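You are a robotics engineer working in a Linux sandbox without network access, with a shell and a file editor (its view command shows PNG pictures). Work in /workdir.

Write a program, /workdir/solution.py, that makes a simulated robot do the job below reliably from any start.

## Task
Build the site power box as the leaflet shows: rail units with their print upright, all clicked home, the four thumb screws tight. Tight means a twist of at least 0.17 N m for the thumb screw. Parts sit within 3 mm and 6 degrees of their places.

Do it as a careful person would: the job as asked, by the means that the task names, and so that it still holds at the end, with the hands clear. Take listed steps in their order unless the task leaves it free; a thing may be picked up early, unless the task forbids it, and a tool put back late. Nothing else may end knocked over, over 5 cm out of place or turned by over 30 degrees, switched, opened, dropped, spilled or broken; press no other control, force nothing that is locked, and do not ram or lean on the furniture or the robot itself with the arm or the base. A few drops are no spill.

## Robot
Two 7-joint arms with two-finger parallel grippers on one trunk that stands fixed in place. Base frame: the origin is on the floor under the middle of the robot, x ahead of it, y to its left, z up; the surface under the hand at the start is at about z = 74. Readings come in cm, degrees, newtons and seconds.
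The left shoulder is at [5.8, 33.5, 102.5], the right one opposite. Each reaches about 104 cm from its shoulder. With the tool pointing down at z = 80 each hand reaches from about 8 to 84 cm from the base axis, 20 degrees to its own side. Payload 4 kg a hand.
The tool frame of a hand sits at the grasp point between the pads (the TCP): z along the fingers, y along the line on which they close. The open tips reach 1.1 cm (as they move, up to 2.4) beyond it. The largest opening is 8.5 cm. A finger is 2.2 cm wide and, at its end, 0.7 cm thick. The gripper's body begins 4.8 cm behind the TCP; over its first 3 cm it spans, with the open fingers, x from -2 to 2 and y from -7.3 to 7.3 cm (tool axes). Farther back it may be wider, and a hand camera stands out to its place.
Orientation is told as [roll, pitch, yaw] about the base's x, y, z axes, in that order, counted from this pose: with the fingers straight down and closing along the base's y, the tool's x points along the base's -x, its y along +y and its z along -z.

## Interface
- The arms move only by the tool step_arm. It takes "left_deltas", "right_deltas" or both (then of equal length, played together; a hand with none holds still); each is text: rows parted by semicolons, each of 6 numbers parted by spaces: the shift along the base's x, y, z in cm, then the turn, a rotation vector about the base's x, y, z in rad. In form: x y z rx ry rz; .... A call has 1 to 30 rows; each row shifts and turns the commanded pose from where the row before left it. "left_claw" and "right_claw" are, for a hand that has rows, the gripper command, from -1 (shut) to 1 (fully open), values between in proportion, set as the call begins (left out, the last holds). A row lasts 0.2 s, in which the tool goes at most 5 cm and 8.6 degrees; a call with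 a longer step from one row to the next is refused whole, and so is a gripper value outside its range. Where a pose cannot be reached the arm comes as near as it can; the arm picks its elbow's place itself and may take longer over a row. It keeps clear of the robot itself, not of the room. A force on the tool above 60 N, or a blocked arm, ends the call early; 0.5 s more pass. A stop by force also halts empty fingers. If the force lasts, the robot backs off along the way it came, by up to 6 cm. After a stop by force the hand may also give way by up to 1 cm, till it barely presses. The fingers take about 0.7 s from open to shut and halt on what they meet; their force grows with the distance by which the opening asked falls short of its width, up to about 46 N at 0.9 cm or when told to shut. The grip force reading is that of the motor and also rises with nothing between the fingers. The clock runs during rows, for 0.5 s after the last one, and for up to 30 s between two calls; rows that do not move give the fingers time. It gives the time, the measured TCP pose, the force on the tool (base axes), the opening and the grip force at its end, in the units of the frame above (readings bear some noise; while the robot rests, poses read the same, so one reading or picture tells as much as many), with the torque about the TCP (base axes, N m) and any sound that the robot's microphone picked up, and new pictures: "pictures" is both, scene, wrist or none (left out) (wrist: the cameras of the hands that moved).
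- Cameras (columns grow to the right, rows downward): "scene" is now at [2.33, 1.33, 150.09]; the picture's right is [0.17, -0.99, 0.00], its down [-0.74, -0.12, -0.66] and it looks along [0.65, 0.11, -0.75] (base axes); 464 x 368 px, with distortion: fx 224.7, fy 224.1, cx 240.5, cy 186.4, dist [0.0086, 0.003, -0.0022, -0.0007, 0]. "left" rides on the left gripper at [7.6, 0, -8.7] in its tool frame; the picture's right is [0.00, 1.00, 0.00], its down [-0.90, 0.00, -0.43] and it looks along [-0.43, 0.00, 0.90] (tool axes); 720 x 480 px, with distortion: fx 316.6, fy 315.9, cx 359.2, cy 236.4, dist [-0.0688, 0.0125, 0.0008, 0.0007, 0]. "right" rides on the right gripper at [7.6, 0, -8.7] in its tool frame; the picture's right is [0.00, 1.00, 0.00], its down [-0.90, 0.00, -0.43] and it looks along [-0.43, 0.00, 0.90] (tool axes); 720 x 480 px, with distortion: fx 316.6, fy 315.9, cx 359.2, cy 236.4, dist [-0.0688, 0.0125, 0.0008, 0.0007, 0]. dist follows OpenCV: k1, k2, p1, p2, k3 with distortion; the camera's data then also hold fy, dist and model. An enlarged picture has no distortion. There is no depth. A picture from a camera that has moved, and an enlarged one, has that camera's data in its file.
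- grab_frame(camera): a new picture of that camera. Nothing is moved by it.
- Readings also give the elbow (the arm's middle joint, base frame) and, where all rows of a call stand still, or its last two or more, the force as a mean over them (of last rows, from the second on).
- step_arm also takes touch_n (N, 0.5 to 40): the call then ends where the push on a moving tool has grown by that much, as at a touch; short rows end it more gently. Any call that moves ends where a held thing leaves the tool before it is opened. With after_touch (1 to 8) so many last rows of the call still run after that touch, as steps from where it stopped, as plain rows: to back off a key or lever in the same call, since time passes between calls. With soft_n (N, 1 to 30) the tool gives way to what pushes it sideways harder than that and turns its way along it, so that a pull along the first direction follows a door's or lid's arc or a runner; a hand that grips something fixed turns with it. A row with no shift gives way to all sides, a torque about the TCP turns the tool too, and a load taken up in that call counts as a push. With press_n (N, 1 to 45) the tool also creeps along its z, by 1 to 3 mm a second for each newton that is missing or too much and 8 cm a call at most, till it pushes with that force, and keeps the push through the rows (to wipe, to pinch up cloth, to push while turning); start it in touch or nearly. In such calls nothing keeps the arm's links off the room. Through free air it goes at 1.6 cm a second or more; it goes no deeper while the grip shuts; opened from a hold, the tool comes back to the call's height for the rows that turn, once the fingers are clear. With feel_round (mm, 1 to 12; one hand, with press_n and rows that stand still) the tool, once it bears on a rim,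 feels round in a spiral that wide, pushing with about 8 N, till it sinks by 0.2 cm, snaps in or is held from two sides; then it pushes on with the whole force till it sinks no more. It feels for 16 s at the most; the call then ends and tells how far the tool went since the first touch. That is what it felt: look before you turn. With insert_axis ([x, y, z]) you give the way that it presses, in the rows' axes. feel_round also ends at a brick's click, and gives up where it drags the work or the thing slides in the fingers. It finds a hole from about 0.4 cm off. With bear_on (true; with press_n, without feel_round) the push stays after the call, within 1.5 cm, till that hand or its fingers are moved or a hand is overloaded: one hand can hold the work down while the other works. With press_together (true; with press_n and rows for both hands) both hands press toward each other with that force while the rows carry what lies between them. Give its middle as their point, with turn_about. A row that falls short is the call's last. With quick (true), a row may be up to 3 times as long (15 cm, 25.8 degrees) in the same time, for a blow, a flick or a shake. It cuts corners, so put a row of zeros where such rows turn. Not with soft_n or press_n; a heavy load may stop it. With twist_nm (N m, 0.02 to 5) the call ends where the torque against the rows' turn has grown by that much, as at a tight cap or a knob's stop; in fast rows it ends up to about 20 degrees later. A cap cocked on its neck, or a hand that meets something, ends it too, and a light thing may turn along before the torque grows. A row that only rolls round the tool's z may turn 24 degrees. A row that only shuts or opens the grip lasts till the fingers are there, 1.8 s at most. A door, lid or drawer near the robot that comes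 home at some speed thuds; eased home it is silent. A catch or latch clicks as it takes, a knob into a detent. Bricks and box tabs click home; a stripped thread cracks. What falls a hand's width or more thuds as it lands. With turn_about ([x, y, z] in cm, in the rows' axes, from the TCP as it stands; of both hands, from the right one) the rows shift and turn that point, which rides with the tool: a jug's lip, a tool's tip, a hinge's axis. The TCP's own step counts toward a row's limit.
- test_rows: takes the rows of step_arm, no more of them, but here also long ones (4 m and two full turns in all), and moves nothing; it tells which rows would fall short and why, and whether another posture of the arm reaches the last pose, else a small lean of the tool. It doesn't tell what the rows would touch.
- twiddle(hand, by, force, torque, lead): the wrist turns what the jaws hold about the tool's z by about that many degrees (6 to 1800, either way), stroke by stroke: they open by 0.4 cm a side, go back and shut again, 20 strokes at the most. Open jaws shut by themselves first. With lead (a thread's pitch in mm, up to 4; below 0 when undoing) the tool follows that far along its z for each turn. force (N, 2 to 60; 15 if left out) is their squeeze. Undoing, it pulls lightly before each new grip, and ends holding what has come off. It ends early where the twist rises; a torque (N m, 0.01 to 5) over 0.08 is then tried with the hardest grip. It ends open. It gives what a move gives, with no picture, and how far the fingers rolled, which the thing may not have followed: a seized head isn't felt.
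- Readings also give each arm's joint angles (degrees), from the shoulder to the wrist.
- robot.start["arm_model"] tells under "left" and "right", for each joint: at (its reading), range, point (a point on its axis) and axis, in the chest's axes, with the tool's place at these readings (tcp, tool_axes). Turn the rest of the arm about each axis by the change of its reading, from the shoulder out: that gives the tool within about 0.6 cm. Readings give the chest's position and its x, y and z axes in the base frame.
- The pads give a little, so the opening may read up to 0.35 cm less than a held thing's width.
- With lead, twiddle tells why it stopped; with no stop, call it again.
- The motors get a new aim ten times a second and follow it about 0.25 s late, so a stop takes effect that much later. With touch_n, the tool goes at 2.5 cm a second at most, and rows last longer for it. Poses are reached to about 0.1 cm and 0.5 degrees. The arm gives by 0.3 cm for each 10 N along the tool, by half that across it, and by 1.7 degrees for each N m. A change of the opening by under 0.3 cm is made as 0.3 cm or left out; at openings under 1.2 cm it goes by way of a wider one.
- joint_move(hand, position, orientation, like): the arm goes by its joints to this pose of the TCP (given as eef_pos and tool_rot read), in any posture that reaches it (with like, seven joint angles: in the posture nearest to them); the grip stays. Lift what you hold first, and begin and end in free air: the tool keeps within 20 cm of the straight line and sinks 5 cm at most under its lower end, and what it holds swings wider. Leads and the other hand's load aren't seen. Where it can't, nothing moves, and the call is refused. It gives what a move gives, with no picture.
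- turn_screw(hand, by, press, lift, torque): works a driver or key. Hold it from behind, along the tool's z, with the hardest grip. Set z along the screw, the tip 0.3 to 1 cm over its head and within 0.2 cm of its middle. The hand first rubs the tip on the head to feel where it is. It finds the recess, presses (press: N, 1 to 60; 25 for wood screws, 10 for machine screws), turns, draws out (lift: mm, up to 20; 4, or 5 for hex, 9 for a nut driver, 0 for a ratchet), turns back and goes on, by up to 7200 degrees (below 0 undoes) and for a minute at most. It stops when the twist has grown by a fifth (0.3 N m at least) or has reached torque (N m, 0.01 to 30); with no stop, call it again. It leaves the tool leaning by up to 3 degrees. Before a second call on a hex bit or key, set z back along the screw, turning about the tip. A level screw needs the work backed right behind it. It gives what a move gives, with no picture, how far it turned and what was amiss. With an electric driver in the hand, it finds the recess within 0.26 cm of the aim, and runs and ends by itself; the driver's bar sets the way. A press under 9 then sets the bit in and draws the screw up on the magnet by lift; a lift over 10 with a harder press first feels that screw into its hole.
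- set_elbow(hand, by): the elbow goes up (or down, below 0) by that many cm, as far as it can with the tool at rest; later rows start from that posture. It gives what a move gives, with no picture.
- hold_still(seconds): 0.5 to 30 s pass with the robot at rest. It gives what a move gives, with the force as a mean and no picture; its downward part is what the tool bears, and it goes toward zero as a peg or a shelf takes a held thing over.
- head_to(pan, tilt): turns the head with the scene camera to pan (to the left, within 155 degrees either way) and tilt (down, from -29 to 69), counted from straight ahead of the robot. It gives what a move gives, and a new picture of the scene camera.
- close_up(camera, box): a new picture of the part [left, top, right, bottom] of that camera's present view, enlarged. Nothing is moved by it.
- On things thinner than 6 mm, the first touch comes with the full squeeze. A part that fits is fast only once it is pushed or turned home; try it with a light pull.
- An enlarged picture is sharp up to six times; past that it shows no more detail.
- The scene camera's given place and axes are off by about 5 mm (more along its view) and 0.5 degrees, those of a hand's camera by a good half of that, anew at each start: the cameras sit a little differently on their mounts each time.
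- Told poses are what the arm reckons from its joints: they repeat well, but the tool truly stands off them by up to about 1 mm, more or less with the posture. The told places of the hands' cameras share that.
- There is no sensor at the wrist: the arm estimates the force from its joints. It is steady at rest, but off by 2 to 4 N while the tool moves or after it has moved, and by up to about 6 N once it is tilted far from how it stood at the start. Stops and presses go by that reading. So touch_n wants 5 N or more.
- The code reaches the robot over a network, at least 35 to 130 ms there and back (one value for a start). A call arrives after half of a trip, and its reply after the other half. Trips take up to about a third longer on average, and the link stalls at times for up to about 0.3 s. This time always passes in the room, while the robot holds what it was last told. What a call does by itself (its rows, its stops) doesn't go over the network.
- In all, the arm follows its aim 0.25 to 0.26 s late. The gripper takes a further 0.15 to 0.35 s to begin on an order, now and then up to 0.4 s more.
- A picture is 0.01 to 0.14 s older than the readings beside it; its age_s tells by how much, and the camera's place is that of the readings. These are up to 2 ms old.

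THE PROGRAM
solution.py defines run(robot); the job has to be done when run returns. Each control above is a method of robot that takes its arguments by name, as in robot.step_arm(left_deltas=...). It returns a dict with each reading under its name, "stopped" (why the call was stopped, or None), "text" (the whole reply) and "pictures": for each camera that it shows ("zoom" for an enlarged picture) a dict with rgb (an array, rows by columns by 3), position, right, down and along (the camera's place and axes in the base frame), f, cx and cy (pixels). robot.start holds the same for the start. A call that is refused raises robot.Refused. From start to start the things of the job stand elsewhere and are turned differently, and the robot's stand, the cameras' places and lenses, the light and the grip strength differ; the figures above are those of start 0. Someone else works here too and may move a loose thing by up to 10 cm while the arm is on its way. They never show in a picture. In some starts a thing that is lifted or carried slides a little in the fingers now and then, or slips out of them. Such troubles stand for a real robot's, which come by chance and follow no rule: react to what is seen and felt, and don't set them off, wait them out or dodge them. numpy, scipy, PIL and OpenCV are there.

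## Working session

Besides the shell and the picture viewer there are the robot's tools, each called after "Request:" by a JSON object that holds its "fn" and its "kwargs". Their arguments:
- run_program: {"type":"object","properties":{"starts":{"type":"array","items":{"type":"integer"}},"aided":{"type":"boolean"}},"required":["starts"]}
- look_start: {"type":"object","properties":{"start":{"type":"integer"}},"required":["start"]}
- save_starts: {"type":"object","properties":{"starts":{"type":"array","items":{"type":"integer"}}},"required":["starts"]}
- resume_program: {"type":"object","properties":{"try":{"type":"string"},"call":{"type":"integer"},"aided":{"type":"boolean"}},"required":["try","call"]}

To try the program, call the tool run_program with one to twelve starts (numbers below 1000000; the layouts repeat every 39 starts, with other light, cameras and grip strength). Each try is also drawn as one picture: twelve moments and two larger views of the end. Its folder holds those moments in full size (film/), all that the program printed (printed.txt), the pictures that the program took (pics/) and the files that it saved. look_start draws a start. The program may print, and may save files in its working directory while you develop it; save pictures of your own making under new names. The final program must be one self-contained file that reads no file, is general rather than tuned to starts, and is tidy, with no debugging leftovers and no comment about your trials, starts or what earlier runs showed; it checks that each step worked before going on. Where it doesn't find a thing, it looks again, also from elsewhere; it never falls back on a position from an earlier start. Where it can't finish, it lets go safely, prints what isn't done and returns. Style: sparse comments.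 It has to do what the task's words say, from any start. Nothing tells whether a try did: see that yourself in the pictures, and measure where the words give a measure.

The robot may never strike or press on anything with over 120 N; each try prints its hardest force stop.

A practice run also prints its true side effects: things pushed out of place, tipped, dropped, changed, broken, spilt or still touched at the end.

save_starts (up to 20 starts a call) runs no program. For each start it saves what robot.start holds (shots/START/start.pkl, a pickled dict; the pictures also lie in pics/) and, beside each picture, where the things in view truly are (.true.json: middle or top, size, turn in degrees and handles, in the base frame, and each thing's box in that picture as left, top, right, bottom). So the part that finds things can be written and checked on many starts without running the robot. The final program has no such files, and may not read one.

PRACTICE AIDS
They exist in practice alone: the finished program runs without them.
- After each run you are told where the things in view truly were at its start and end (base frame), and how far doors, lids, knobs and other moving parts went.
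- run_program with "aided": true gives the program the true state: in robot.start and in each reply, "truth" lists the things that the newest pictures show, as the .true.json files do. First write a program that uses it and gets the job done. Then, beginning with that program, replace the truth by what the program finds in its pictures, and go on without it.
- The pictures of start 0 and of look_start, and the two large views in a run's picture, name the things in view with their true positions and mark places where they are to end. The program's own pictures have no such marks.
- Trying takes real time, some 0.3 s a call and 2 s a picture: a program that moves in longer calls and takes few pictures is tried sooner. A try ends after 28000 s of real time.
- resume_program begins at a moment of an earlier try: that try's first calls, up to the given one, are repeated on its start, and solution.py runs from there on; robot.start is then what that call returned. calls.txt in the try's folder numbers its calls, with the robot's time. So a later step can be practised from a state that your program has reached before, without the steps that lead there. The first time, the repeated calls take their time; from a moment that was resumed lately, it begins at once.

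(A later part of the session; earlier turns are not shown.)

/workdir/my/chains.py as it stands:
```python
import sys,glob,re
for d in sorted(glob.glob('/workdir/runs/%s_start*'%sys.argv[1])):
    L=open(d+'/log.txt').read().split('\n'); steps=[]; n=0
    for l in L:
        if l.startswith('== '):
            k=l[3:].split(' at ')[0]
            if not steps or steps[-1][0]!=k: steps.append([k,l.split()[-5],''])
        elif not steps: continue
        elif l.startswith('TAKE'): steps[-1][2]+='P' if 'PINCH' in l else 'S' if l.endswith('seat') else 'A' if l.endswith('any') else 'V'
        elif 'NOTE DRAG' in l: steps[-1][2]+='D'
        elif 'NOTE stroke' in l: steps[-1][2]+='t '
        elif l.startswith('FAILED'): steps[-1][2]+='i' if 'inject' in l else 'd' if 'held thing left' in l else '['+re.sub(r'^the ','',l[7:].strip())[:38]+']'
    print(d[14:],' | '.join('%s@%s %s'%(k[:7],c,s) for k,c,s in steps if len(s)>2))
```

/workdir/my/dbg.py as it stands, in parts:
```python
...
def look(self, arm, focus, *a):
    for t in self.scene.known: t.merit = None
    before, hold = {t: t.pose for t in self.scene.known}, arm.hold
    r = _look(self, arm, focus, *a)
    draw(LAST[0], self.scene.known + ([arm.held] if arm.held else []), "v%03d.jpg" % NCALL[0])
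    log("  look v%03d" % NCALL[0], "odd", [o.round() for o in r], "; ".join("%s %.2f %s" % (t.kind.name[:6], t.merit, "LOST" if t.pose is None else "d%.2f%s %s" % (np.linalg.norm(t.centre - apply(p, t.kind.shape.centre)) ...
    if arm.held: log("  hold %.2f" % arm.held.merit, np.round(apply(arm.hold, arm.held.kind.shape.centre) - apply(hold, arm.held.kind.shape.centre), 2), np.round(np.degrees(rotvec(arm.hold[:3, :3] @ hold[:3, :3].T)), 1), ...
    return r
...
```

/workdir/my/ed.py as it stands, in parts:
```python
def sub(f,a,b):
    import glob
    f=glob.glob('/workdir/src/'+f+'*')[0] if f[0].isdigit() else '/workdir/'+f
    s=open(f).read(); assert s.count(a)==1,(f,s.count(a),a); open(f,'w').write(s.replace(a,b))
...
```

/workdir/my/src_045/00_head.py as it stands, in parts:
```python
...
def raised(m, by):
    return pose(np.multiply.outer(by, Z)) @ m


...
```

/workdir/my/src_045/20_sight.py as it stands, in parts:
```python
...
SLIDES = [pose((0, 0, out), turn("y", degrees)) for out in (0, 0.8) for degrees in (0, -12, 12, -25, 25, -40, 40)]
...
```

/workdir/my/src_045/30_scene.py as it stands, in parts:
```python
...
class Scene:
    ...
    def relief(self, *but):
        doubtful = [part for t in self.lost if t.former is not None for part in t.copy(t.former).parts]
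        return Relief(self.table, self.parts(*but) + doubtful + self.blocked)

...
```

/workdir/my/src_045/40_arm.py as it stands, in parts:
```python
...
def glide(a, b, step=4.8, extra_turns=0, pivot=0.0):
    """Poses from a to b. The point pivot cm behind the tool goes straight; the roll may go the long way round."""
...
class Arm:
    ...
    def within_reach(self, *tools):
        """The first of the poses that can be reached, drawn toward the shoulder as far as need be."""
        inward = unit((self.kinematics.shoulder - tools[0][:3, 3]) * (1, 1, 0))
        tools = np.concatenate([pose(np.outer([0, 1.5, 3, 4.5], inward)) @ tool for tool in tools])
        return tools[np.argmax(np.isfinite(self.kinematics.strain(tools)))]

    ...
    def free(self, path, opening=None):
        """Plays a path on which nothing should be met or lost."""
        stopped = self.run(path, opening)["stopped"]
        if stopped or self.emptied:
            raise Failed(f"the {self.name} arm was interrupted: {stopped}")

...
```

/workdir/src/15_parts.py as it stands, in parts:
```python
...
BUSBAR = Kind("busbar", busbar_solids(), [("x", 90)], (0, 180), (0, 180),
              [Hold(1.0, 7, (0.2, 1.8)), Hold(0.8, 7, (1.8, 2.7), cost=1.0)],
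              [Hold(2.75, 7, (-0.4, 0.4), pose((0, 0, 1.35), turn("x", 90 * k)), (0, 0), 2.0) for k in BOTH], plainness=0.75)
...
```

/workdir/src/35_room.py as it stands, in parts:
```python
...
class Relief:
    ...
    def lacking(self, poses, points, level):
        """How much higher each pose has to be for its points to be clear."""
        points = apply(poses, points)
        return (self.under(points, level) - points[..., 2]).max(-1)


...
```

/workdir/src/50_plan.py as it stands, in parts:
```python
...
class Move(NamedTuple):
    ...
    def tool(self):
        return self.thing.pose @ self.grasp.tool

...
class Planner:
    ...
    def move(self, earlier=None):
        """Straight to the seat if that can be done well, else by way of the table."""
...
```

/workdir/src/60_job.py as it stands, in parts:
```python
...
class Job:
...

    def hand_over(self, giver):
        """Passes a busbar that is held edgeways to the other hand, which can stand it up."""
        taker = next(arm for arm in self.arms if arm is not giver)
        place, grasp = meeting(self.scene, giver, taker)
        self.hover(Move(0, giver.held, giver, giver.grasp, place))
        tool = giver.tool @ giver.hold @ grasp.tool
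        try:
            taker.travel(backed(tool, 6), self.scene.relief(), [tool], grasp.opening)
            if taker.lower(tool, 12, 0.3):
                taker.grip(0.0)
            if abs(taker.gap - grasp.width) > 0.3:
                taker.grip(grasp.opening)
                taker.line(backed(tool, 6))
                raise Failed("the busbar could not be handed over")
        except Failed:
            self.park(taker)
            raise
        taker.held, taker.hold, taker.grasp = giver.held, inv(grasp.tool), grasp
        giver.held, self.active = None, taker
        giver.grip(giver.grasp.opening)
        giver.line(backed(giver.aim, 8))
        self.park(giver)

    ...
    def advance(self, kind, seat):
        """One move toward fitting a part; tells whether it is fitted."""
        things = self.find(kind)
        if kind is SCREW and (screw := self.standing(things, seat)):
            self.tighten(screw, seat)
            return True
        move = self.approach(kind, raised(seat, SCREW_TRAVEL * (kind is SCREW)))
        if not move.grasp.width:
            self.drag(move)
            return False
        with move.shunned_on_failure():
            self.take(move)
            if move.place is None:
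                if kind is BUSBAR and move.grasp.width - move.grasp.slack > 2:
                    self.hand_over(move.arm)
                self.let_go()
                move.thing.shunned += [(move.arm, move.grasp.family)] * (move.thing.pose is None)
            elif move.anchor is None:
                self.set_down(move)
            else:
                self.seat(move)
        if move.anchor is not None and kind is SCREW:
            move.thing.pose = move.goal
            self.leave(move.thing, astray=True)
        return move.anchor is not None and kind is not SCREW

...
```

Request:
{"fn": "run_program", "kwargs": {"starts": [468,469,470,471,472,473], "aided": true}}

```text
start 468: the program ran to its end; ended at 2085 s after 990 calls; force stops 0; side effects: none; picture: runs/046_start468/film.png
truly, at the start (base frame, cm): power box case middle [70.0, 15.0, 76.7], turned -90.0 degrees; copper busbar middle [52.7, 13.7, 75.4], turned 83.0 degrees; cable gland middle [52.0, 28.7, 75.7], turned 169.0 degrees; power box cover middle [86.4, 46.8, 76.2], turned -172.0 degrees; main switch middle [74.4, -8.1, 75.8], turned -46.0 degrees; earth leakage trip middle [83.4, 14.9, 75.8], turned 1.0 degrees; surge arrester middle [58.8, -15.2, 74.9], turned -180.0 degrees; supply lamp middle [87.0, -31.3, 74.9], turned -43.0 degrees; circuit breaker middle [66.1, -14.2, 74.9], turned 6.0 degrees; circuit breaker middle [48.6, -26.8, 74.9], turned -5.0 degrees; circuit breaker middle [88.4, -20.2, 74.9], turned -143.0 degrees; neutral block middle [62.3, -23.8, 77.0], turned -72.0 degrees; earth block middle [73.4, -28.8, 74.9], turned 176.0 degrees; yellow site outlet middle [59.1, -4.9, 77.9], turned -75.0 degrees; blue site outlet middle [50.2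, -11.9, 76.6], turned 9.0 degrees; blue site outlet middle [56.6, -35.8, 76.6], turned 2.0 degrees
truly, at the end (base frame, cm): power box case middle [70.1, 15.0, 76.7], turned -90.0 degrees; copper busbar middle [69.5, 15.1, 76.0], turned -90.0 degrees; cable gland middle [70.3, 29.4, 77.7], turned -91.0 degrees; power box cover middle [70.1, 15.0, 81.0], turned -90.0 degrees; main switch middle [74.4, 24.7, 78.0], turned -91.0 degrees; earth leakage trip middle [74.4, 20.7, 78.0], turned -90.0 degrees; surge arrester middle [74.4, 17.6, 77.6], turned -90.0 degrees; supply lamp middle [74.3, 15.4, 77.6], turned -90.0 degrees; circuit breaker middle [74.3, 13.2, 78.0], turned -90.0 degrees; circuit breaker middle [74.3, 8.8, 78.0], turned -90.0 degrees; circuit breaker middle [74.3, 11.0, 78.0], turned -90.0 degrees; neutral block middle [74.3, 6.6, 77.6], turned -90.0 degrees; earth block middle [74.3, 4.4, 77.6], turned -90.0 degrees; yellow site outlet middle [64.8, 22.7, 78.5], turned -90.0 degrees; blue site outlet middle [64.7, 15.1, 78.5], turned -90.0 degrees; blue site outlet middle [64.7, 7.5, 78.5], turned -90.0 degrees
The power box is built.
calls 987 cpu 244 real 2362
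calls 990 cpu 245 real 2366

start 469: the program ran to its end; ended at 1999 s after 984 calls; force stops 0; side effects: none; picture: runs/046_start469/film.png
truly, at the start (base frame, cm): power box case middle [58.5, 6.5, 76.7], turned -93.0 degrees; copper busbar middle [40.0, 5.0, 75.4], turned -90.0 degrees; cable gland middle [40.6, 16.8, 75.7], turned -126.0 degrees; power box cover middle [70.5, 50.6, 76.2], turned -100.0 degrees; main switch middle [75.3, -7.9, 75.8], turned -178.0 degrees; earth leakage trip middle [76.8, -19.6, 75.8], turned 16.0 degrees; surge arrester middle [68.3, -31.3, 74.9], turned -124.0 degrees; supply lamp middle [53.9, -34.4, 74.9], turned 83.0 degrees; circuit breaker middle [35.3, -8.0, 74.9], turned -179.0 degrees; circuit breaker middle [82.4, -34.8, 74.9], turned 133.0 degrees; circuit breaker middle [49.0, -48.5, 74.9], turned 111.0 degrees; neutral block middle [59.1, -14.7, 74.9], turned -84.0 degrees; earth block middle [68.4, -44.8, 74.9], turned 125.0 degrees; yellow site outlet middle [45.7, -14.1, 76.6], turned 176.0 degrees; blue site outlet middle [47.2, -22.4, 77.9], turned -83.0 degrees; blue site outlet middle [56.2, -23.9, 76.6], turned 135.0 degrees
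truly, at the end (base frame, cm): power box case middle [58.6, 6.6, 76.7], turned -93.0 degrees; copper busbar middle [57.9, 6.7, 76.0], turned 87.0 degrees; cable gland middle [59.4, 20.9, 77.7], turned -93.0 degrees; power box cover middle [58.5, 6.6, 81.0], turned -93.0 degrees; main switch middle [63.3, 16.1, 78.0], turned -93.0 degrees; earth leakage trip middle [63.1, 12.1, 78.0], turned -93.0 degrees; surge arrester middle [62.9, 9.0, 77.6], turned -93.0 degrees; supply lamp middle [62.8, 6.8, 77.6], turned -93.0 degrees; circuit breaker middle [62.4, 0.2, 78.0], turned -93.0 degrees; circuit breaker middle [62.7, 4.6, 78.0], turned -93.0 degrees; circuit breaker middle [62.5, 2.4, 78.0], turned -93.0 degrees; neutral block middle [62.3, -2.0, 77.6], turned -93.0 degrees; earth block middle [62.2, -4.2, 77.6], turned -93.0 degrees; yellow site outlet middle [53.6, 14.5, 78.5], turned -93.0 degrees; blue site outlet middle [53.2, 6.9, 78.5], turned -93.0 degrees; blue site outlet middle [52.7, -0.7, 78.5], turned -93.0 degrees
The power box is built.
calls 981 cpu 305 real 2216
calls 984 cpu 306 real 2220

start 470: the program ran to its end; ended at 1833 s after 875 calls; force stops 0; side effects: none; picture: runs/046_start470/film.png
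truly, at the start (base frame, cm): power box case middle [55.9, -3.2, 76.7], turned -89.0 degrees; copper busbar middle [33.4, -30.4, 75.4], turned 92.0 degrees; cable gland middle [33.4, 3.8, 75.7], turned 146.0 degrees; power box cover middle [65.2, 34.9, 76.2], turned -161.0 degrees; main switch middle [57.8, -53.6, 75.8], turned -80.0 degrees; earth leakage trip middle [73.9, -32.1, 75.8], turned -97.0 degrees; surge arrester middle [67.7, -39.3, 77.0], turned -103.0 degrees; supply lamp middle [69.5, -48.4, 74.9], turned -170.0 degrees; circuit breaker middle [37.3, -54.0, 74.9], turned -20.0 degrees; circuit breaker middle [61.0, -24.5, 74.9], turned 97.0 degrees; circuit breaker middle [52.4, -30.3, 74.9], turned 45.0 degrees; neutral block middle [55.2, -40.4, 77.0], turned -69.0 degrees; earth block middle [46.9, -50.6, 74.9], turned -176.0 degrees; yellow site outlet middle [41.5, -21.4, 76.6], turned -20.0 degrees; blue site outlet middle [35.0, -11.1, 76.6], turned -65.0 degrees; blue site outlet middle [39.9, -37.8, 76.6], turned -85.0 degrees
truly, at the end (base frame, cm): power box case middle [55.9, -3.1, 76.7], turned -89.0 degrees; copper busbar middle [55.2, -3.1, 76.0], turned 91.0 degrees; cable gland middle [55.6, 11.2, 77.7], turned -89.0 degrees; power box cover middle [55.9, -3.1, 81.0], turned -89.0 degrees; main switch middle [59.8, 6.7, 78.0], turned -89.0 degrees; earth leakage trip middle [59.9, 2.7, 78.0], turned -89.0 degrees; surge arrester middle [60.0, -0.4, 77.6], turned -88.0 degrees; supply lamp middle [60.0, -2.6, 77.6], turned -89.0 degrees; circuit breaker middle [60.2, -9.2, 78.0], turned -89.0 degrees; circuit breaker middle [60.1, -4.8, 78.0], turned -89.0 degrees; circuit breaker middle [60.1, -7.0, 78.0], turned -89.0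 degrees; neutral block middle [60.2, -11.4, 77.6], turned -89.0 degrees; earth block middle [60.3, -13.6, 77.6], turned -89.0 degrees; yellow site outlet middle [50.3, 4.4, 78.5], turned -89.0 degrees; blue site outlet middle [50.5, -3.2, 78.5], turned -89.0 degrees; blue site outlet middle [50.6, -10.8, 78.5], turned -88.0 degrees
The power box is built.
calls 866 cpu 260 real 2096
calls 869 cpu 260 real 2101

start 471: the program ran to its end; ended at 2246 s after 1021 calls; force stops 0; side effects: none; picture: runs/046_start471/film.png
truly, at the start (base frame, cm): power box case middle [62.7, 13.7, 76.7], turned -90.0 degrees; copper busbar middle [38.5, 6.7, 75.4], turned 61.0 degrees; cable gland middle [48.5, 24.1, 75.7], turned -86.0 degrees; power box cover middle [64.5, 50.0, 76.2], turned 83.0 degrees; main switch middle [66.6, -5.5, 77.4], turned -80.0 degrees; earth leakage trip middle [73.9, -35.0, 75.8], turned 54.0 degrees; surge arrester middle [70.9, -23.0, 74.9], turned -15.0 degrees; supply lamp middle [60.4, -31.6, 74.9], turned 147.0 degrees; circuit breaker middle [55.8, -6.5, 77.4], turned -98.0 degrees; circuit breaker middle [51.5, -43.5, 74.9], turned 104.0 degrees; circuit breaker middle [80.8, -36.1, 74.9], turned 7.0 degrees; neutral block middle [56.2, -14.9, 74.9], turned 21.0 degrees; earth block middle [49.7, -30.5, 74.9], turned 27.0 degrees; yellow site outlet middle [42.3, -7.8, 76.6], turned 74.0 degrees; blue site outlet middle [43.5, -17.9, 76.6], turned 147.0 degrees; blue site outlet middle [38.8, -33.8, 76.6], turned -63.0 degrees
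truly, at the end (base frame, cm): power box case middle [62.9, 13.6, 76.7], turned -90.0 degrees; copper busbar middle [62.2, 13.6, 76.0], turned -90.0 degrees; cable gland middle [62.8, 27.9, 77.7], turned -91.0 degrees; power box cover middle [62.9, 13.7, 81.0], turned -90.0 degrees; main switch middle [67.1, 23.4, 78.0], turned -90.0 degrees; earth leakage trip middle [67.1, 19.4, 78.0], turned -90.0 degrees; surge arrester middle [67.1, 16.3, 77.6], turned -90.0 degrees; supply lamp middle [67.1, 14.1, 77.6], turned -90.0 degrees; circuit breaker middle [67.1, 11.9, 78.0], turned -90.0 degrees; circuit breaker middle [67.1, 9.7, 78.0], turned -90.0 degrees; circuit breaker middle [67.1, 7.5, 78.0], turned -90.0 degrees; neutral block middle [67.1, 5.3, 77.6], turned -90.0 degrees; earth block middle [67.1, 3.1, 77.6], turned -90.0 degrees; yellow site outlet middle [57.5, 21.2, 78.5], turned -90.0 degrees; blue site outlet middle [57.5, 13.6, 78.5], turned -90.0 degrees; blue site outlet middle [57.5, 6.0, 78.5], turned -90.0 degrees
The power box is built.
calls 1017 cpu 339 real 2490
calls 1020 cpu 339 real 2494

start 472: the program ran to its end; ended at 3242 s after 1499 calls; force stops 0; side effects: none; picture: runs/046_start472/film.png
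truly, at the start (base frame, cm): power box case middle [65.0, 15.0, 76.7], turned -90.0 degrees; copper busbar middle [45.0, 15.0, 75.4], turned -90.0 degrees; cable gland middle [82.0, 12.9, 75.7], turned -11.0 degrees; power box cover middle [67.1, 54.5, 76.2], turned -101.0 degrees; main switch middle [70.5, -9.8, 75.8], turned 29.0 degrees; earth leakage trip middle [84.8, -14.4, 75.8], turned 2.0 degrees; surge arrester middle [71.9, -22.1, 74.9], turned 102.0 degrees; supply lamp middle [69.7, -32.0, 74.9], turned 19.0 degrees; circuit breaker middle [42.7, -10.5, 74.9], turned 2.0 degrees; circuit breaker middle [79.6, -1.9, 74.9], turned 172.0 degrees; circuit breaker middle [47.1, -0.1, 74.9], turned 73.0 degrees; neutral block middle [49.0, -15.3, 74.9], turned 168.0 degrees; earth block middle [56.6, -25.5, 74.9], turned 73.0 degrees; yellow site outlet middle [59.1, -13.7, 76.6], turned -125.0 degrees; blue site outlet middle [44.5, -36.9, 76.6], turned 89.0 degrees; blue site outlet middle [46.9, -26.6, 76.6], turned -21.0 degrees
truly, at the end (base frame, cm): power box case middle [77.2, 10.7, 76.7], turned -88.0 degrees; copper busbar middle [76.5, 10.6, 76.0], turned 92.0 degrees; cable gland middle [76.8, 25.0, 77.7], turned 92.0 degrees; power box cover middle [77.3, 10.6, 81.0], turned -88.0 degrees; main switch middle [81.0, 20.5, 78.0], turned -88.0 degrees; earth leakage trip middle [81.2, 16.5, 78.1], turned -88.0 degrees; surge arrester middle [81.3, 13.4, 77.7], turned -87.0 degrees; supply lamp middle [81.4, 11.2, 77.6], turned -88.0 degrees; circuit breaker middle [81.5, 9.0, 78.1], turned -87.0 degrees; circuit breaker middle [81.6, 4.6, 78.1], turned -88.0 degrees; circuit breaker middle [81.6, 6.8, 78.1], turned -87.0 degrees; neutral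 block middle [81.7, 2.4, 77.7], turned -88.0 degrees; earth block middle [81.8, 0.2, 77.6], turned -88.0 degrees; yellow site outlet middle [71.5, 18.1, 78.5], turned -88.0 degrees; blue site outlet middle [71.8, 10.5, 78.5], turned -88.0 degrees; blue site outlet middle [72.1, 2.9, 78.5], turned -88.0 degrees
Stopped: injected drop 1250.
Not done: window not fitted
calls 1496 cpu 620 real 3470
calls 1499 cpu 620 real 3475

start 473: the program ran to its end; ended at 2172 s after 1046 calls; force stops 0; side effects: none; picture: runs/046_start473/film.png
truly, at the start (base frame, cm): power box case middle [65.0, 10.0, 76.7], turned -90.0 degrees; copper busbar middle [47.9, 18.5, 75.4], turned 50.0 degrees; cable gland middle [52.7, 33.4, 75.7], turned 149.0 degrees; power box cover middle [73.7, 51.6, 76.2], turned -167.0 degrees; main switch middle [80.5, -41.0, 75.8], turned -122.0 degrees; earth leakage trip middle [69.2, -19.4, 75.8], turned 66.0 degrees; surge arrester middle [83.2, -22.1, 74.9], turned 64.0 degrees; supply lamp middle [72.6, -31.2, 77.0], turned -105.0 degrees; circuit breaker middle [63.9, -8.6, 77.4], turned -107.0 degrees; circuit breaker middle [61.4, -38.7, 74.9], turned -123.0 degrees; circuit breaker middle [80.6, -10.5, 74.9], turned -21.0 degrees; neutral block middle [57.8, -15.5, 74.9], turned -100.0 degrees; earth block middle [58.2, -24.1, 74.9], turned 101.0 degrees; yellow site outlet middle [46.1, -11.3, 76.6], turned -41.0 degrees; blue site outlet middle [46.7, -41.2, 76.6], turned 44.0 degrees; blue site outlet middle [46.2, -27.6, 76.6], turned -143.0 degrees
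truly, at the end (base frame, cm): power box case middle [65.1, 10.1, 76.7], turned -90.0 degrees; copper busbar middle [64.4, 10.1, 76.0], turned 90.0 degrees; cable gland middle [65.2, 24.4, 77.7], turned -91.0 degrees; power box cover middle [65.1, 10.1, 81.0], turned -90.0 degrees; main switch middle [69.4, 19.8, 78.0], turned -90.0 degrees; earth leakage trip middle [69.4, 15.8, 78.0], turned -90.0 degrees; surge arrester middle [69.4, 12.7, 77.6], turned -90.0 degrees; supply lamp middle [69.3, 10.5, 77.6], turned -90.0 degrees; circuit breaker middle [69.3, 8.3, 78.0], turned -90.0 degrees; circuit breaker middle [69.3, 6.1, 78.0], turned -90.0 degrees; circuit breaker middle [69.3, 3.9, 78.0], turned -90.0 degrees; neutral block middle [69.3, 1.7, 77.6], turned -90.0 degrees; earth block middle [69.3, -0.5, 77.6], turned -90.0 degrees; yellow site outlet middle [59.8, 17.7, 78.5], turned -90.0 degrees; blue site outlet middle [59.7, 2.5, 78.5], turned -90.0 degrees; blue site outlet middle [59.7, 10.1, 78.5], turned -90.0 degrees
The power box is built.
calls 1043 cpu 332 real 2447
calls 1046 cpu 333 real 2452
```

```bash
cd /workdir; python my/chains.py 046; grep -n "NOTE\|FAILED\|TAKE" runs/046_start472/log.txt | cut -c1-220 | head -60
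```

```text
046_start468 cable g@26 SiS | main sw@73 VVS | earth l@112 VVS | surge a@155 VVVS | supply @210 VVS | circuit@250 VVSVSVS | yellow @383 SiVS | blue ou@426 VSVS | thumb s@492 St VSt St St  | window@950 SiS
046_start469 cable g@28 SiS | busbar@62 SiA[fingers did not close on the busbar]A[fingers did not close on the busbar]AS | earth l@173 VVS | circuit@263 VSVSiVSVS | neutral@417 VVS | yellow @479 VSiVVS | blue ou@546 SVS | thumb s@598 St St St VSt  | window@946 SiS
046_start470 cable g@29 SiAVS | busbar@93 SiAS | circuit@235 VSVSVS | yellow @353 VSiVS | blue ou@409 VSVS | thumb s@472 St St St VSt  | window@817 SiPS
046_start471 cable g@26 SiS | earth l@91 VVS | surge a@130 VVS | circuit@198 SVSVVS | neutral@279 VSiVS | yellow @366 VSiVS | blue ou@425 VSiVSVS | cover@509 SiS | thumb s@539 St SiDSt VSt VSt  | window@981 SiS
046_start472 cable g@26 VSiVS | busbar@83 SiAS | main sw@141 VVS | earth l@180 VdVVS | supply @272 VVS | circuit@321 VSVSiVSVVS | earth b@472 VSiV[fingers did not close on the earth blo]AVSdVS | yellow @586 VSiV[fingers met something at the yellow ou]V[fingers met something at the yellow ou]VSdVVS | blue ou@703 VSVSiS | thumb s@785 St VSt VSt V[fingers met something at the thumb scr]P[fingers did not close on the thumb scr]PVSt  | window@1240 SiPPPPPPPPPPPPPPPPP
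046_start473 cable g@26 SiAS | busbar@74 SiAS | earth l@153 VVS | surge a@192 VVS | circuit@245 SVSVVSiAVVS | blue ou@458 VSVS | thumb s@523 St St VSiPSt VSiVSt  | window@998 SiPS
22:TAKE cable gland left  cost 6.5 w3.8 tilt 23/23 [82.21 12.81 74.  ] t0 h169  -> [74.3 34.1 74. ] t0 h120
37:TAKE cable gland left  cost 0.9 w3.4 tilt 0/0 [74.48 34.09 74.  ] t0 h120  -> seat
45:NOTE INJECT cable True [-18.  13.   6.]
50:FAILED injected drop 51 
51:NOTE lost@51 cable 0.96
57:NOTE hunt@58 cable 0.91/1.09 [76.8 36.4 75.8] z[-0. -1. -0.]A e[ 0.2 -0.  -0.1] 4s
60:TAKE cable gland left  cost 6.8 w3.4 tilt 53/38 [78.1  35.53 75.93] t90 h-121 astray -> [70.8 34.1 74. ] t0 h-0
75:TAKE cable gland left  cost 0.9 w3.4 tilt 0/0 [70.84 34.   74.  ] t0 h-0  -> seat
81:NOTE lost@78 windo 0.00
92:NOTE back@85 windo 0.69
95:TAKE busbar left  cost 1.1 w1.0 tilt 0/0 [45.09 14.96 74.  ] t0 h90  -> seat
101:NOTE INJECT busba False [-11.  -3.   7.]
105:FAILED injected drop 95 
106:NOTE lost@95 busba 0.81
112:NOTE hunt@102 busba 0.88/1.24 [61.3 23.8 77.7] z[-0.4  0.9 -0.1]A e[ 0.3 -0.1 -0.1] 5s
115:TAKE busbar left  cost 29.3 w2.8 tilt 22/-1 [62.56 24.3  77.96] t86 h-68 astray -> any
141:TAKE busbar right  cost 3.4 w1.0 tilt 15/15 [ 60.25 -35.85  74.  ] t0 h-30  -> seat
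163:TAKE main switch right  cost 8.4 w4.4 tilt 0/0 [ 67.63 -11.65  75.8 ] t90 h145  -> [70.89 -8.   75.8 ] t90 h25
179:TAKE main switch right  cost 7.0 w4.5 tilt 45/45 [71.19 -7.82 75.8 ] t90 h25  -> [60.3 -4.4 74. ] t0 h-90
195:TAKE main switch left  cost 1.2 w4.5 tilt 0/0 [60.6  -4.23 74.  ] t0 h-90  -> seat
213:TAKE earth leakage trip right  cost 11.7 w8.0 tilt 30/30 [ 81.67 -14.61  75.8 ] t90 h118  -> [ 70.89 -14.8   75.8 ] t90 h-152
219:FAILED the right arm was interrupted: stopped in row 6 (right hand): the held thing left the tool; the commanded pose is now the measured one 
223:NOTE lost@191 earth 0.98
227:NOTE search@194 earth:0.74[ 84 -14  76]
232:NOTE hunt@200 earth 0.90/1.48 [ 84.  -13.9  75.8] z[1. 0. 0.] e[ 0.2 -0.   0. ] 4s
234:NOTE lost@202 earth 0.04
237:NOTE search@204 earth:0.82[ 83 -21  76]
240:TAKE earth leakage trip right  cost 11.0 w8.0 tilt 15/15 [ 79.78 -21.47  75.8 ] t90 h122  -> [ 71.37 -11.25  75.8 ] t90 h-144
256:TAKE earth leakage trip left  cost 8.6 w4.5 tilt 30/60 [ 71.5  -11.29  75.8 ] t90 h-144  -> [60.3 -4.4 74. ] t0 h90
271:TAKE earth leakage trip left  cost 1.2 w4.5 tilt 0/0 [60.25 -4.54 74.  ] t0 h90  -> seat
293:TAKE surge arrester right  cost 7.5 w4.5 tilt 45/45 [ 72.56 -25.2   74.9 ] t90 h-141  -> [60.3 -4.4 74. ] t0 h-90
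309:TAKE surge arrester left  cost 1.1 w4.5 tilt 0/0 [60.49 -4.2  74.  ] t0 h-90  -> seat
327:TAKE supply lamp right  cost 7.4 w4.5 tilt 0/0 [ 67.13 -33.02  74.9 ] t90 h136  -> [ 67.86 -25.91  74.9 ] t90 h16
342:TAKE supply lamp right  cost 6.7 w4.5 tilt 45/45 [ 67.89 -26.17  74.9 ] t90 h15  -> [60.3 -4.4 74. ] t0 h-90
357:NOTE lost@299 suppl 0.76
360:NOTE search@301 suppl:0.76[60 -4 77]
365:NOTE hunt@307 suppl 0.85/1.24 [60.4 -4.3 77. ] z[0. 0. 1.] e[0.1 0.1 0. ] 8s
369:TAKE supply lamp left  cost 1.1 w4.5 tilt 0/0 [60.5 -4.4 74. ] t0 h-90  -> seat
387:TAKE circuit breaker right  cost 8.6 w4.5 tilt 30/60 [ 39.18 -10.55  74.9 ] t90 h118  -> [60.3 -4.4 74. ] t0 h-60
404:TAKE circuit breaker left  cost 1.1 w4.5 tilt 0/0 [60.33 -4.41 74.  ] t0 h-60  -> seat
422:TAKE circuit breaker right  cost 9.5 w4.5 tilt 30/60 [46.26 -3.17 74.9 ] t90 h-171  -> [60.3 -4.4 74. ] t0 h-60
438:TAKE circuit breaker left  cost 1.2 w4.5 tilt 0/0 [60.36 -4.49 74.  ] t0 h-60  -> seat
444:NOTE INJECT circu False [-5.  3.  9.]
448:FAILED injected drop 373 
449:NOTE lost@373 circu 0.87
455:NOTE hunt@380 circu 0.91/1.48 [60.5 13.8 76.4] z[-1.  0. -0.]A e[ 0.3 -0.1 -0.2] 6s
458:TAKE circuit breaker left  cost 12.1 w8.0 tilt 38/52 [63.79 13.96 76.62] t89 h-22 astray -> [70.8 34.1 74. ] t0 h-90
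474:TAKE circuit breaker left  cost 1.2 w4.5 tilt 0/0 [70.93 34.16 74.  ] t0 h-90  -> seat
492:TAKE circuit breaker right  cost 12.1 w4.5 tilt 15/15 [83.19 -2.56 74.9 ] t90 h-72  -> [74.8  -4.54 74.9 ] t90 h18
507:TAKE circuit breaker right  cost 6.7 w4.5 tilt 45/45 [74.77 -4.54 74.9 ] t90 h18  -> [60.3 -4.4 74. ] t0 h-90
523:TAKE circuit breaker left  cost 1.5 w4.5 tilt 0/0 [60.51 -4.15 74.  ] t0 h-90  -> seat
543:TAKE neutral block left  cost 8.0 w4.5 tilt 45/45 [ 52.13 -16.13  74.9 ] t90 h168  -> [60.3 -4.4 74. ] t0 h-90
558:TAKE neutral block left  cost 2.0 w4.5 tilt 0/0 [60.35 -4.42 74.  ] t0 h90  -> seat
576:TAKE earth block right  cost 8.8 w4.5 tilt 30/60 [ 55.71 -28.55  74.9 ] t90 h-170  -> [63.8 -4.4 74. ] t0 h-90
592:TAKE earth block left  cost 2.3 w4.5 tilt 15/15 [64.01 -4.14 74.  ] t0 h-90  -> seat
598:NOTE INJECT earth False [-4. -5.  7.]
602:FAILED injected drop 496 
603:NOTE lost@496 earth 0.97
609:NOTE hunt@503 earth 0.88/1.93 [61.  21.9 77.3] z[1.  0.  0.3]A e[ 0.3 -0.1 -0.1] 5s
612:TAKE earth block left  cost 10.5 w4.5 tilt 13/60 [58.19 23.19 76.41] t73 h155 astray -> [70.8 34.1 74. ] t0 h120
```

View /workdir/runs/046_start472/film.png

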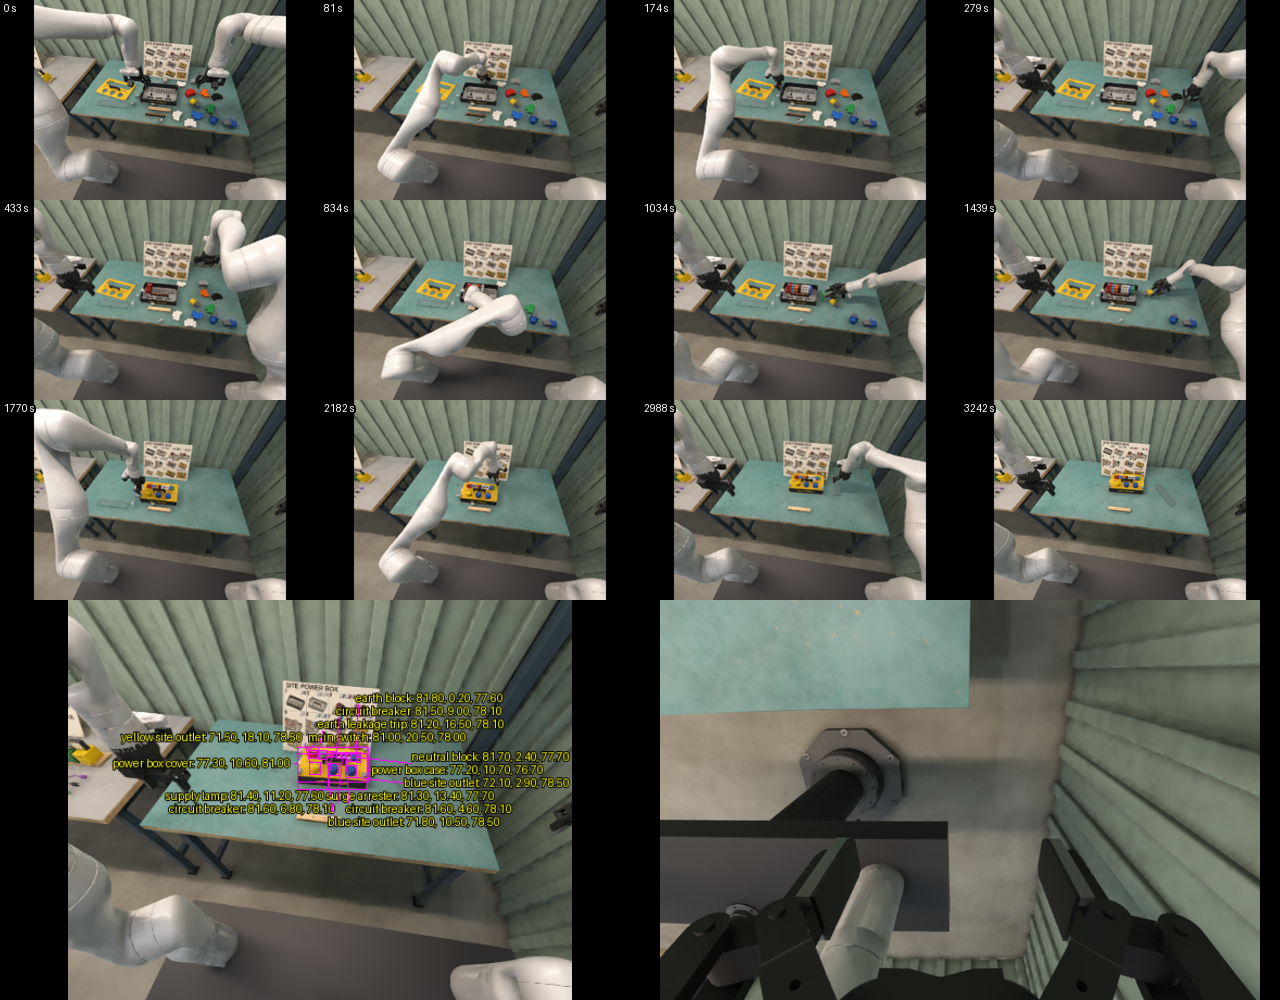

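```bash
cd /workdir && awk '/^== window/{f=1} f' runs/046_start472/log.txt | cut -c1-230 | head -110
```

```text
== window at call 1240 cpu 444 real 2932
#1241 2751s step_ Ldeltas=10 Lclaw=1.0 | [50.49 50.09 84.34] t1 F[ 1. -2.  1.] g8.51  
  look v1242 odd [] window 0.97 d0.16o 
TAKE window left  cost 2.4 w5.4 tilt 0/0 [50.54 50.24 74.  ] t0 h-90  -> seat
#1243 2752s step_ Ldeltas=2 Lclaw=0.4 | [50.61 50.29 80.29] t0 F[1. 1. 1.] g5.93  
#1244 2754s step_ Ldeltas=3 touch_n=12 | [50.47 50.22 76.27] t0 F[-0. -1.  2.] g5.93  
#1245 2756s step_ Ldeltas=1 Lclaw=-1.0 | [50.52 50.22 76.31] t0 F[ 1. -0.  1.] g5.40  
#1246 2757s step_ Ldeltas=2 | [50.55 50.21 77.8 ] t0 F[-1. -1. -1.] g5.40  
#1247 2760s step_ Ldeltas=13 | [69.9  12.48 87.64] t0 F[-1. -1. -1.] g5.40  
NOTE INJECT windo False [ 3.  4. 11.]
#1248 2762s step_ Ldeltas=4 Lclaw=0.55 | [66.77 10.04 87.6 ] t0 F[-0. -0. -0.] g6.61  
#1249 2763s step_ Ldeltas=2 | [66.8  10.16 93.67] t0 F[ 1. -2. -0.] g6.61  
#1250 2764s step_ Ldeltas=1 Lclaw=-1.0 | [66.83 10.06 93.65] t0 F[ 0. -2.  1.] g0.00  
FAILED injected drop 1250 
NOTE lost@1250 windo 0.97
#1251 2766s step_ Ldeltas=2 | [ 66.8   10.08 100.66] t0 F[-2. -0. -1.] g0.00  
== window at call 1251 cpu 445 real 2944
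#1252 2768s step_ Ldeltas=10 Lclaw=1.0 | [ 55.3    3.29 103.68] t25 F[-1.  1.  0.] g8.51  
#1254 2773s step_ Ldeltas=14 Lclaw=1.0 | [59.13 26.36 91.72] t45 F[ 0.  0. -2.] g8.51  
#1256 2778s step_ Ldeltas=17 Lclaw=1.0 | [55.23 -3.72 91.68] t45 F[0. 0. 1.] g8.51  
NOTE hunt@1257 windo 0.72/0.17 [68.5 11.  81.8] z[-0.1  0.9  0.3]A  8s
#1258 2795s step_ Ldeltas=5 Lclaw=1.0 | [69.    8.16 93.32] t15 F[ 0. -1. -1.] g8.51  
  look v1259 odd [] case 0.78 d0.11o e[ 0.4 -0.1  0. ]; screw  0.90 d0.40o ; window 0.79 d0.69o 
#1260 2803s step_ Ldeltas=8 Lclaw=1.0 | [67.4   7.21 90.78] t15 F[ 0. -2.  1.] g8.51  
  look v1261 odd [] case 0.86 d0.06o e[ 0.3 -0.   0. ]; window 0.79 d0.43o 
TAKE window left PINCH cost 7.9 w7.2 tilt 15/-1 [69.26 10.7  81.06] t36 h-87 astray -> any
#1262 2808s step_ Ldeltas=3 Lclaw=0.96 | [67.8   9.51 87.53] t15 F[-0. -1.  1.] g8.51  
#1263 2809s step_ Ldeltas=2 touch_n=12 | [67.74  9.34 85.37] t15 F[ 0. -1.  0.] g8.51  
#1264 2811s step_ Ldeltas=2 touch_n=12 | [68.31  9.67 82.94] t15 F[-2.  0.  3.] g8.51  
#1265 2813s step_ Ldeltas=1 Lclaw=-1.0 | [68.29  9.54 83.01] t15 F[ 0. -2.  3.] g7.03  
#1266 2815s step_ Ldeltas=2 | [68.84 10.03 84.63] t16 F[ 6. -0. -1.] g6.57  
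#1267 2818s step_ Ldeltas=10 | [ 59.6  -15.22  79.85] t22 F[-0.  2.  2.] g5.43  heard: pop, pop, pop, pop, pop, pop
  look v1268 odd [] 
  hold 0.64 [-0.15  0.01  0.81] [  0.4 -24.8  -0. ] 
#1269 2821s step_ Ldeltas=7 | [ 59.62 -15.85  80.93] t25 F[-0.  4. 11.] g5.40  
  look v1270 odd [] 
  hold 0.16 [-0.05  0.03 -0.07] [ 0.1 -0.1 -0.3] 
#1271 2823s step_ Ldeltas=1 | [ 59.4  -15.83  80.99] t25 F[ 2. -1.  9.] g5.40  
#1272 2825s step_ Ldeltas=2 touch_n=10 | [ 59.46 -15.59  79.83] t25 F[ 0. -0.  2.] g5.40 STOP  2 : touch 
#1273 2826s step_ Ldeltas=1 touch_n=10 | [ 59.47 -15.64  79.82] t25 F[-0. -0.  1.] g5.40 STOP  1 : touch 
#1274 2828s step_ Ldeltas=2 | [ 59.52 -15.6   81.37] t25 F[ 1.  0. -1.] g5.40  
#1275 2832s step_ Ldeltas=13 | [ 73.67 -10.32  80.14] t25 F[ 0. -1. -2.] g5.40  
  look v1276 odd [] 
  hold 0.13 [-0.03  0.02 -0.05] [ 0.1  0.3 -0.1] 
#1277 2834s step_ Ldeltas=1 | [ 73.61 -10.5   80.13] t25 F[-1.  0. -2.] g5.40  
#1278 2835s step_ Ldeltas=2 touch_n=10 | [ 73.61 -10.63  79.24] t25 F[ 0. -1. -1.] g5.40 STOP  2 : touch 
#1279 2836s step_ Ldeltas=1 touch_n=10 | [ 73.59 -10.65  79.16] t25 F[ 1. -1.  1.] g5.40 STOP  1 : touch 
#1280 2838s step_ Ldeltas=1 Lclaw=0.96 | [ 73.68 -10.39  79.47] t24 F[-2. -2.  4.] g8.32  
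#1281 2839s step_ Ldeltas=3 | [73.63 -9.49 81.61] t25 F[-1. -1. -1.] g8.32  
NOTE lost@1281 windo 0.13
== window at call 1281 cpu 475 real 3064
#1282 2841s step_ Ldeltas=7 Lclaw=1.0 | [ 61.04 -11.72 103.7 ] t25 F[-0.  0.  1.] g8.32  
NOTE search@1283 windo:0.83[ 79 -13  75]
#1284 2844s step_ Ldeltas=10 Lclaw=1.0 | [71.45  3.69 91.57] t45 F[ 0. -3. -0.] g8.32  
#1286 2848s step_ Ldeltas=14 Lclaw=1.0 | [ 35.96  47.98 104.98] t0 F[ 0. -1. -2.] g8.32  
#1287 2851s step_ Rdeltas=10 Rclaw=1.0 | [ 67.61 -26.33  91.64] t45 F[-2.  0.  0.] g8.51  
NOTE hunt@1288 windo 0.76/0.50 [ 79.  -12.4  75.2] z[0. 0. 1.]  8s
NOTE lost@1288 case 0.02
NOTE search@1288 case:0.75[77 11 77]
#1289 2875s step_ Rdeltas=9 Rclaw=1.0 | [ 76.08 -12.72  85.48] t15 F[-1. -0.  0.] g8.51  
  look v1290 odd [] case 0.59 d0.12o e[ 0.3 -0.2  0. ]; window 0.91 d0.21o 
TAKE window right PINCH cost 4.5 w5.5 tilt 15/-1 [ 78.91 -12.56  74.  ] t0 h-178  -> any
#1291 2880s step_ Rdeltas=3 Rclaw=0.55 | [ 76.68 -12.65  80.4 ] t15 F[-1. -0. -0.] g6.65  
#1292 2882s step_ Rdeltas=2 touch_n=12 | [ 76.58 -12.66  77.62] t15 F[-2.  0. -0.] g6.65  
#1293 2883s step_ Rdeltas=1 Rclaw=-1.0 | [ 76.57 -12.67  77.67] t15 F[-2.  0. -0.] g5.47  
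#1294 2885s step_ Rdeltas=2 | [ 76.58 -12.64  79.16] t15 F[-1.  0. -2.] g5.47  
#1295 2888s step_ Rdeltas=9 | [ 78.94 -15.01  79.6 ] t15 F[-1. -0. -2.] g5.47  
  look v1296 odd [] 
  hold 1.00 [-0.07  0.13  0.2 ] [-0.2 -0.9  0.1] 
#1297 2889s step_ Rdeltas=1 | [ 79.02 -14.8   79.6 ] t16 F[-1. -0. -2.] g5.47  
#1298 2890s step_ Rdeltas=1 touch_n=10 | [ 79.04 -14.85  77.71] t16 F[ 0. -1.  1.] g5.47  
#1299 2892s step_ Rdeltas=1 Rclaw=0.55 | [ 79.04 -14.85  77.7 ] t16 F[-0. -0.  0.] g6.61  
#1300 2892s step_ Rdeltas=2 | [ 78.95 -14.75  80.2 ] t16 F[-1.  0. -2.] g6.61  
== window at call 1300 cpu 503 real 3125
#1301 2896s step_ Rdeltas=4 Rclaw=1.0 | [ 78.28 -14.94  85.61] t15 F[-1.  1. -1.] g8.47  
  look v1302 odd [] window 0.99 d0.28o 
TAKE window right PINCH cost 4.4 w5.5 tilt 15/-1 [ 81.63 -14.89  74.  ] t0 h-178  -> any
#1303 2900s step_ Rdeltas=3 Rclaw=0.55 | [ 79.35 -14.99  80.33] t15 F[-1.  0. -1.] g6.61  
#1304 2902s step_ Rdeltas=2 touch_n=12 | [ 79.34 -14.99  77.69] t15 F[-1. -0. -0.] g6.61  
#1305 2904s step_ Rdeltas=1 Rclaw=-1.0 | [ 79.34 -14.98  77.71] t15 F[-0.  0. -1.] g5.47  
#1306 2906s step_ Rdeltas=2 | [ 79.33 -14.94  79.11] t15 F[-0.  0. -2.] g5.47  
#1307 2907s step_ Rdeltas=3 | [ 79.   -14.96  79.72] t15 F[-1.  1. -1.] g5.47  
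  look v1308 odd [] 
  hold 0.99 [-0.08  0.12  0.22] [-0.3 -0.6  0.4] 
#1309 2908s step_ Rdeltas=1 | [ 78.99 -14.83  79.61] t16 F[-1.  0. -1.] g5.47  
#1310 2910s step_ Rdeltas=2 touch_n=10 | [ 79.03 -14.86  77.72] t16 F[-2. -1.  1.] g5.43  
#1311 2911s step_ Rdeltas=1 Rclaw=0.55 | [ 79.02 -14.85  77.59] t16 F[-2. -1.  1.] g6.57  
#1312 2912s step_ Rdeltas=2 | [ 79.03 -14.83  80.17] t16 F[-1. -1. -1.] g6.57  
== window at call 1312 cpu 509 real 3147
#1313 2916s step_ Rdeltas=4 Rclaw=1.0 | [ 78.77 -14.68  85.47] t15 F[-0.  0. -0.] g8.51  
  look v1314 odd [] window 0.91 d0.31o 
TAKE window right PINCH cost 3.8 w6.0 tilt 15/-1 [ 81.02 -14.99  74.  ] t0 h-178  -> any
#1315 2920s step_ Rdeltas=3 Rclaw=0.67 | [ 79.21 -15.07  80.26] t15 F[-2. -0. -1.] g7.11  
#1316 2921s step_ Rdeltas=2 touch_n=12 | [ 79.15 -15.    77.63] t15 F[-2. -1.  0.] g7.11  
#1317 2923s step_ Rdeltas=1 Rclaw=-1.0 | [ 79.31 -14.91  78.45] t15 F[-2.  0.  7.] g5.47  
#1318 2925s step_ Rdeltas=2 | [ 79.14 -14.99  79.11] t15 F[-1.  0. -1.] g0.57 STOP  2 : the held thing left the tool; the commanded pose is now the measured one 
#1319 2927s step_ Rdeltas=2 | [ 79.13 -15.01  80.69] t15 F[-2. -0. -1.] g0.00  
NOTE lost@1319 windo 0.91
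#1320 2928s step_ Rdeltas=2 | [ 79.12 -15.    87.66] t15 F[-1. -1. -2.] g0.00  
== window at call 1320 cpu 516 real 3165
#1321 2930s step_ Rdeltas=6 Rclaw=1.0 | [ 69.43  -8.51 103.68] t25 F[-1.  0. -2.] g8.51  
NOTE search@1322 windo:0.90[ 82 -14  75]
#1323 2932s step_ Rdeltas=5 Rclaw=1.0 | [70.11 -0.72 91.65] t45 F[-1. -1. -2.] g8.51  
#1325 2936s step_ Rdeltas=15 Rclaw=1.0 | [ 70.1  -28.3   91.66] t45 F[-1.  0.  0.] g8.51  
NOTE hunt@1326 windo 0.86/0.50 [ 81.6 -14.5  75.2] z[0. 0. 1.]  6s
#1327 2949s step_ Rdeltas=9 Rclaw=1.0 | [ 78.26 -14.32  85.35] t15 F[-1. -1.  0.] g8.51  
  look v1328 odd [] window 0.96 d0.30o 
TAKE window right PINCH cost 4.2 w5.8 tilt 15/-1 [ 81.91 -14.54  74.  ] t0 h-4  -> any
#1329 2953s step_ Rdeltas=3 Rclaw=0.61 | [ 79.35 -14.47  80.32] t15 F[-1.  1. -1.] g6.84  
#1330 2954s step_ Rdeltas=2 touch_n=12 | [ 79.32 -14.32  77.52] t15 F[-1.  0. -0.] g6.84  
```

```bash
cd /workdir && cat > /tmp/e.py <<'EOF'
from ed import *
sub('60','''    def hand_over(self, giver):''','''    def lift_out(self, arm):
        """Raises a thing that may turn in the fingers clear of all that is under it, and sees how it hangs."""
        height = max(self.scene.relief().lacking(arm.aim, arm.bulk, 3), 0) + 1
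        arm.free(glide(arm.aim, arm.within_reach(raised(arm.aim, height)), 1.0))
        self.look(arm, arm.tool[:3, 3], SLIDES)

    def hand_over(self, giver):''')
sub('60','''            if move.place is None:
                if kind is BUSBAR''','''            if move.place is None:
                self.lift_out(move.arm)
                if kind is BUSBAR''')
EOF
PYTHONPATH=/workdir/my python /tmp/e.py; cat my/e10.py; sed -n 120,200p my/dbg.py; grep -n "SLIDES\|IN_HAND\|SLID " src/20_sight.py; grep -n "def refit" -A22 src/20_sight.py; sed -n 1248,1256p runs/046_start472/calls.txt | cut -c1-150
```

```text
def fresh(robot, seated):
    first = pickle.load(open("/workdir/shots/0/start.pkl", "rb"))
    pics = {c: robot.grab_frame(camera=c)["pictures"][c] for c in ("scene", "left", "right")}
    class R:
        start = {**first, **robot.start, "pictures": pics}
        def __getattr__(self, k): return getattr(robot, k)
    job = Job(R()); S = job.scene
    S.case.seated = [(k, pose(p)) for k, p in STEPS[:seated]]
    S.things = S.things[:3] + [Thing(k) for k, _ in STEPS[seated:]]
    return job
def run(robot):
    def f():
        n = 1 if robot.start["time_s"] < 400 else 9
        job = fresh(robot, n); S = job.scene
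        job.survey()
        for kind, place in STEPS[n:n + 1]: job.fit_part(kind, pose(place))
        p = job.overlook(S.case.centre, 30); cv2.imwrite('end_raw.jpg', p.rgb[..., ::-1])
        for arm in job.arms: job.park(arm)
    guarded(f)
    job.scene = Scene(d["table"]); job.scene.things = []
    for k, p, o, h in d["things"]:
        t = job.scene.case if KINDS[k] is CASE else Thing(KINDS[k])
        t.pose, t.oriented, t.handled = p, o, h
        job.scene.things.append(t)
    for t, e in zip(job.scene.things, d.get("extra", [])): t.astray, t.last, t.former = e
    job.scene.case.seated = [(KINDS[k], p) for k, p in d["seated"]]
    for a, v in zip(job.arms, d["arms"]): a.camera.correction, a.camera.gain, a.mount, a.aim, a.opening = v
    job.active = job.arms[HANDS.index(d["active"])]
    NCALL[0] = d["call"]
    return job
def guarded(f):
    try: f()
    except Exception:
        log(traceback.format_exc()); print(traceback.format_exc().strip().split("\n")[-1])
    print("calls", NCALL[0], "cpu %.0f real %.0f" % (time.process_time(), time.time() - T0))
152:IN_HAND = np.r_[0.12, 0.05, 0.1, np.radians([0.4, 0.8, 0.4])]
153:SLID = IN_HAND * (2, 1, 4, 1, 7, 1)
154:SLIDES = [pose((0, 0, out), turn("y", degrees)) for out in (0, 0.8) for degrees in (0, -12, 12, -25, 25, -40, 40)]
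218:def refit(thing, pictures, others, near, far, frame=None, changes=(np.eye(4),)):
219-    """Fits within the near spread; if that is doubtful and a wider fit from a changed pose is clearly better, takes that."""
220-    start, frame = thing.pose, pose(thing.centre) if frame is None else frame
221-    fit(thing, pictures, others, near, frame, FINE)
222-    merit, first = judge(thing, pictures, others), thing.copy(thing.pose)
223-    if merit < 0.82:
224-        best = merit + 3 * explained(first, pictures, others, first) + 0.15
225-        for change in changes:
226-            trial = thing.copy(frame @ change @ inv(frame) @ start)
227-            fit(trial, pictures, others, far, frame)
228-            found = judge(trial, pictures, others)
229-            if found > max(merit, 0.5) and (score := found + 3 * explained(trial, pictures, others, first)) > best:
230-                thing.pose, best, merit = trial.pose, score, found
231-    return merit
232-
233-
234-def orient(thing, pictures, others):
235-    """Turns a thing to the one of its lookalike poses whose lever, dot or holes show; tells whether one clearly does."""
236-    if thing.kind.unmarked:
237-        return True
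238-    twins = [thing.copy(thing.pose @ by) for by in thing.kind.alike]
239-    scores = np.zeros(len(twins))
240-    for picture in pictures:
1248 2761.7 s step_arm
1249 2762.7 s step_arm
1250 2764.3 s step_arm
1251 2765.6 s step_arm
1252 2768.2 s step_arm
1253 2768.3 s close_up
1254 2772.8 s step_arm
1255 2772.9 s close_up
1256 2778.2 s step_arm
```

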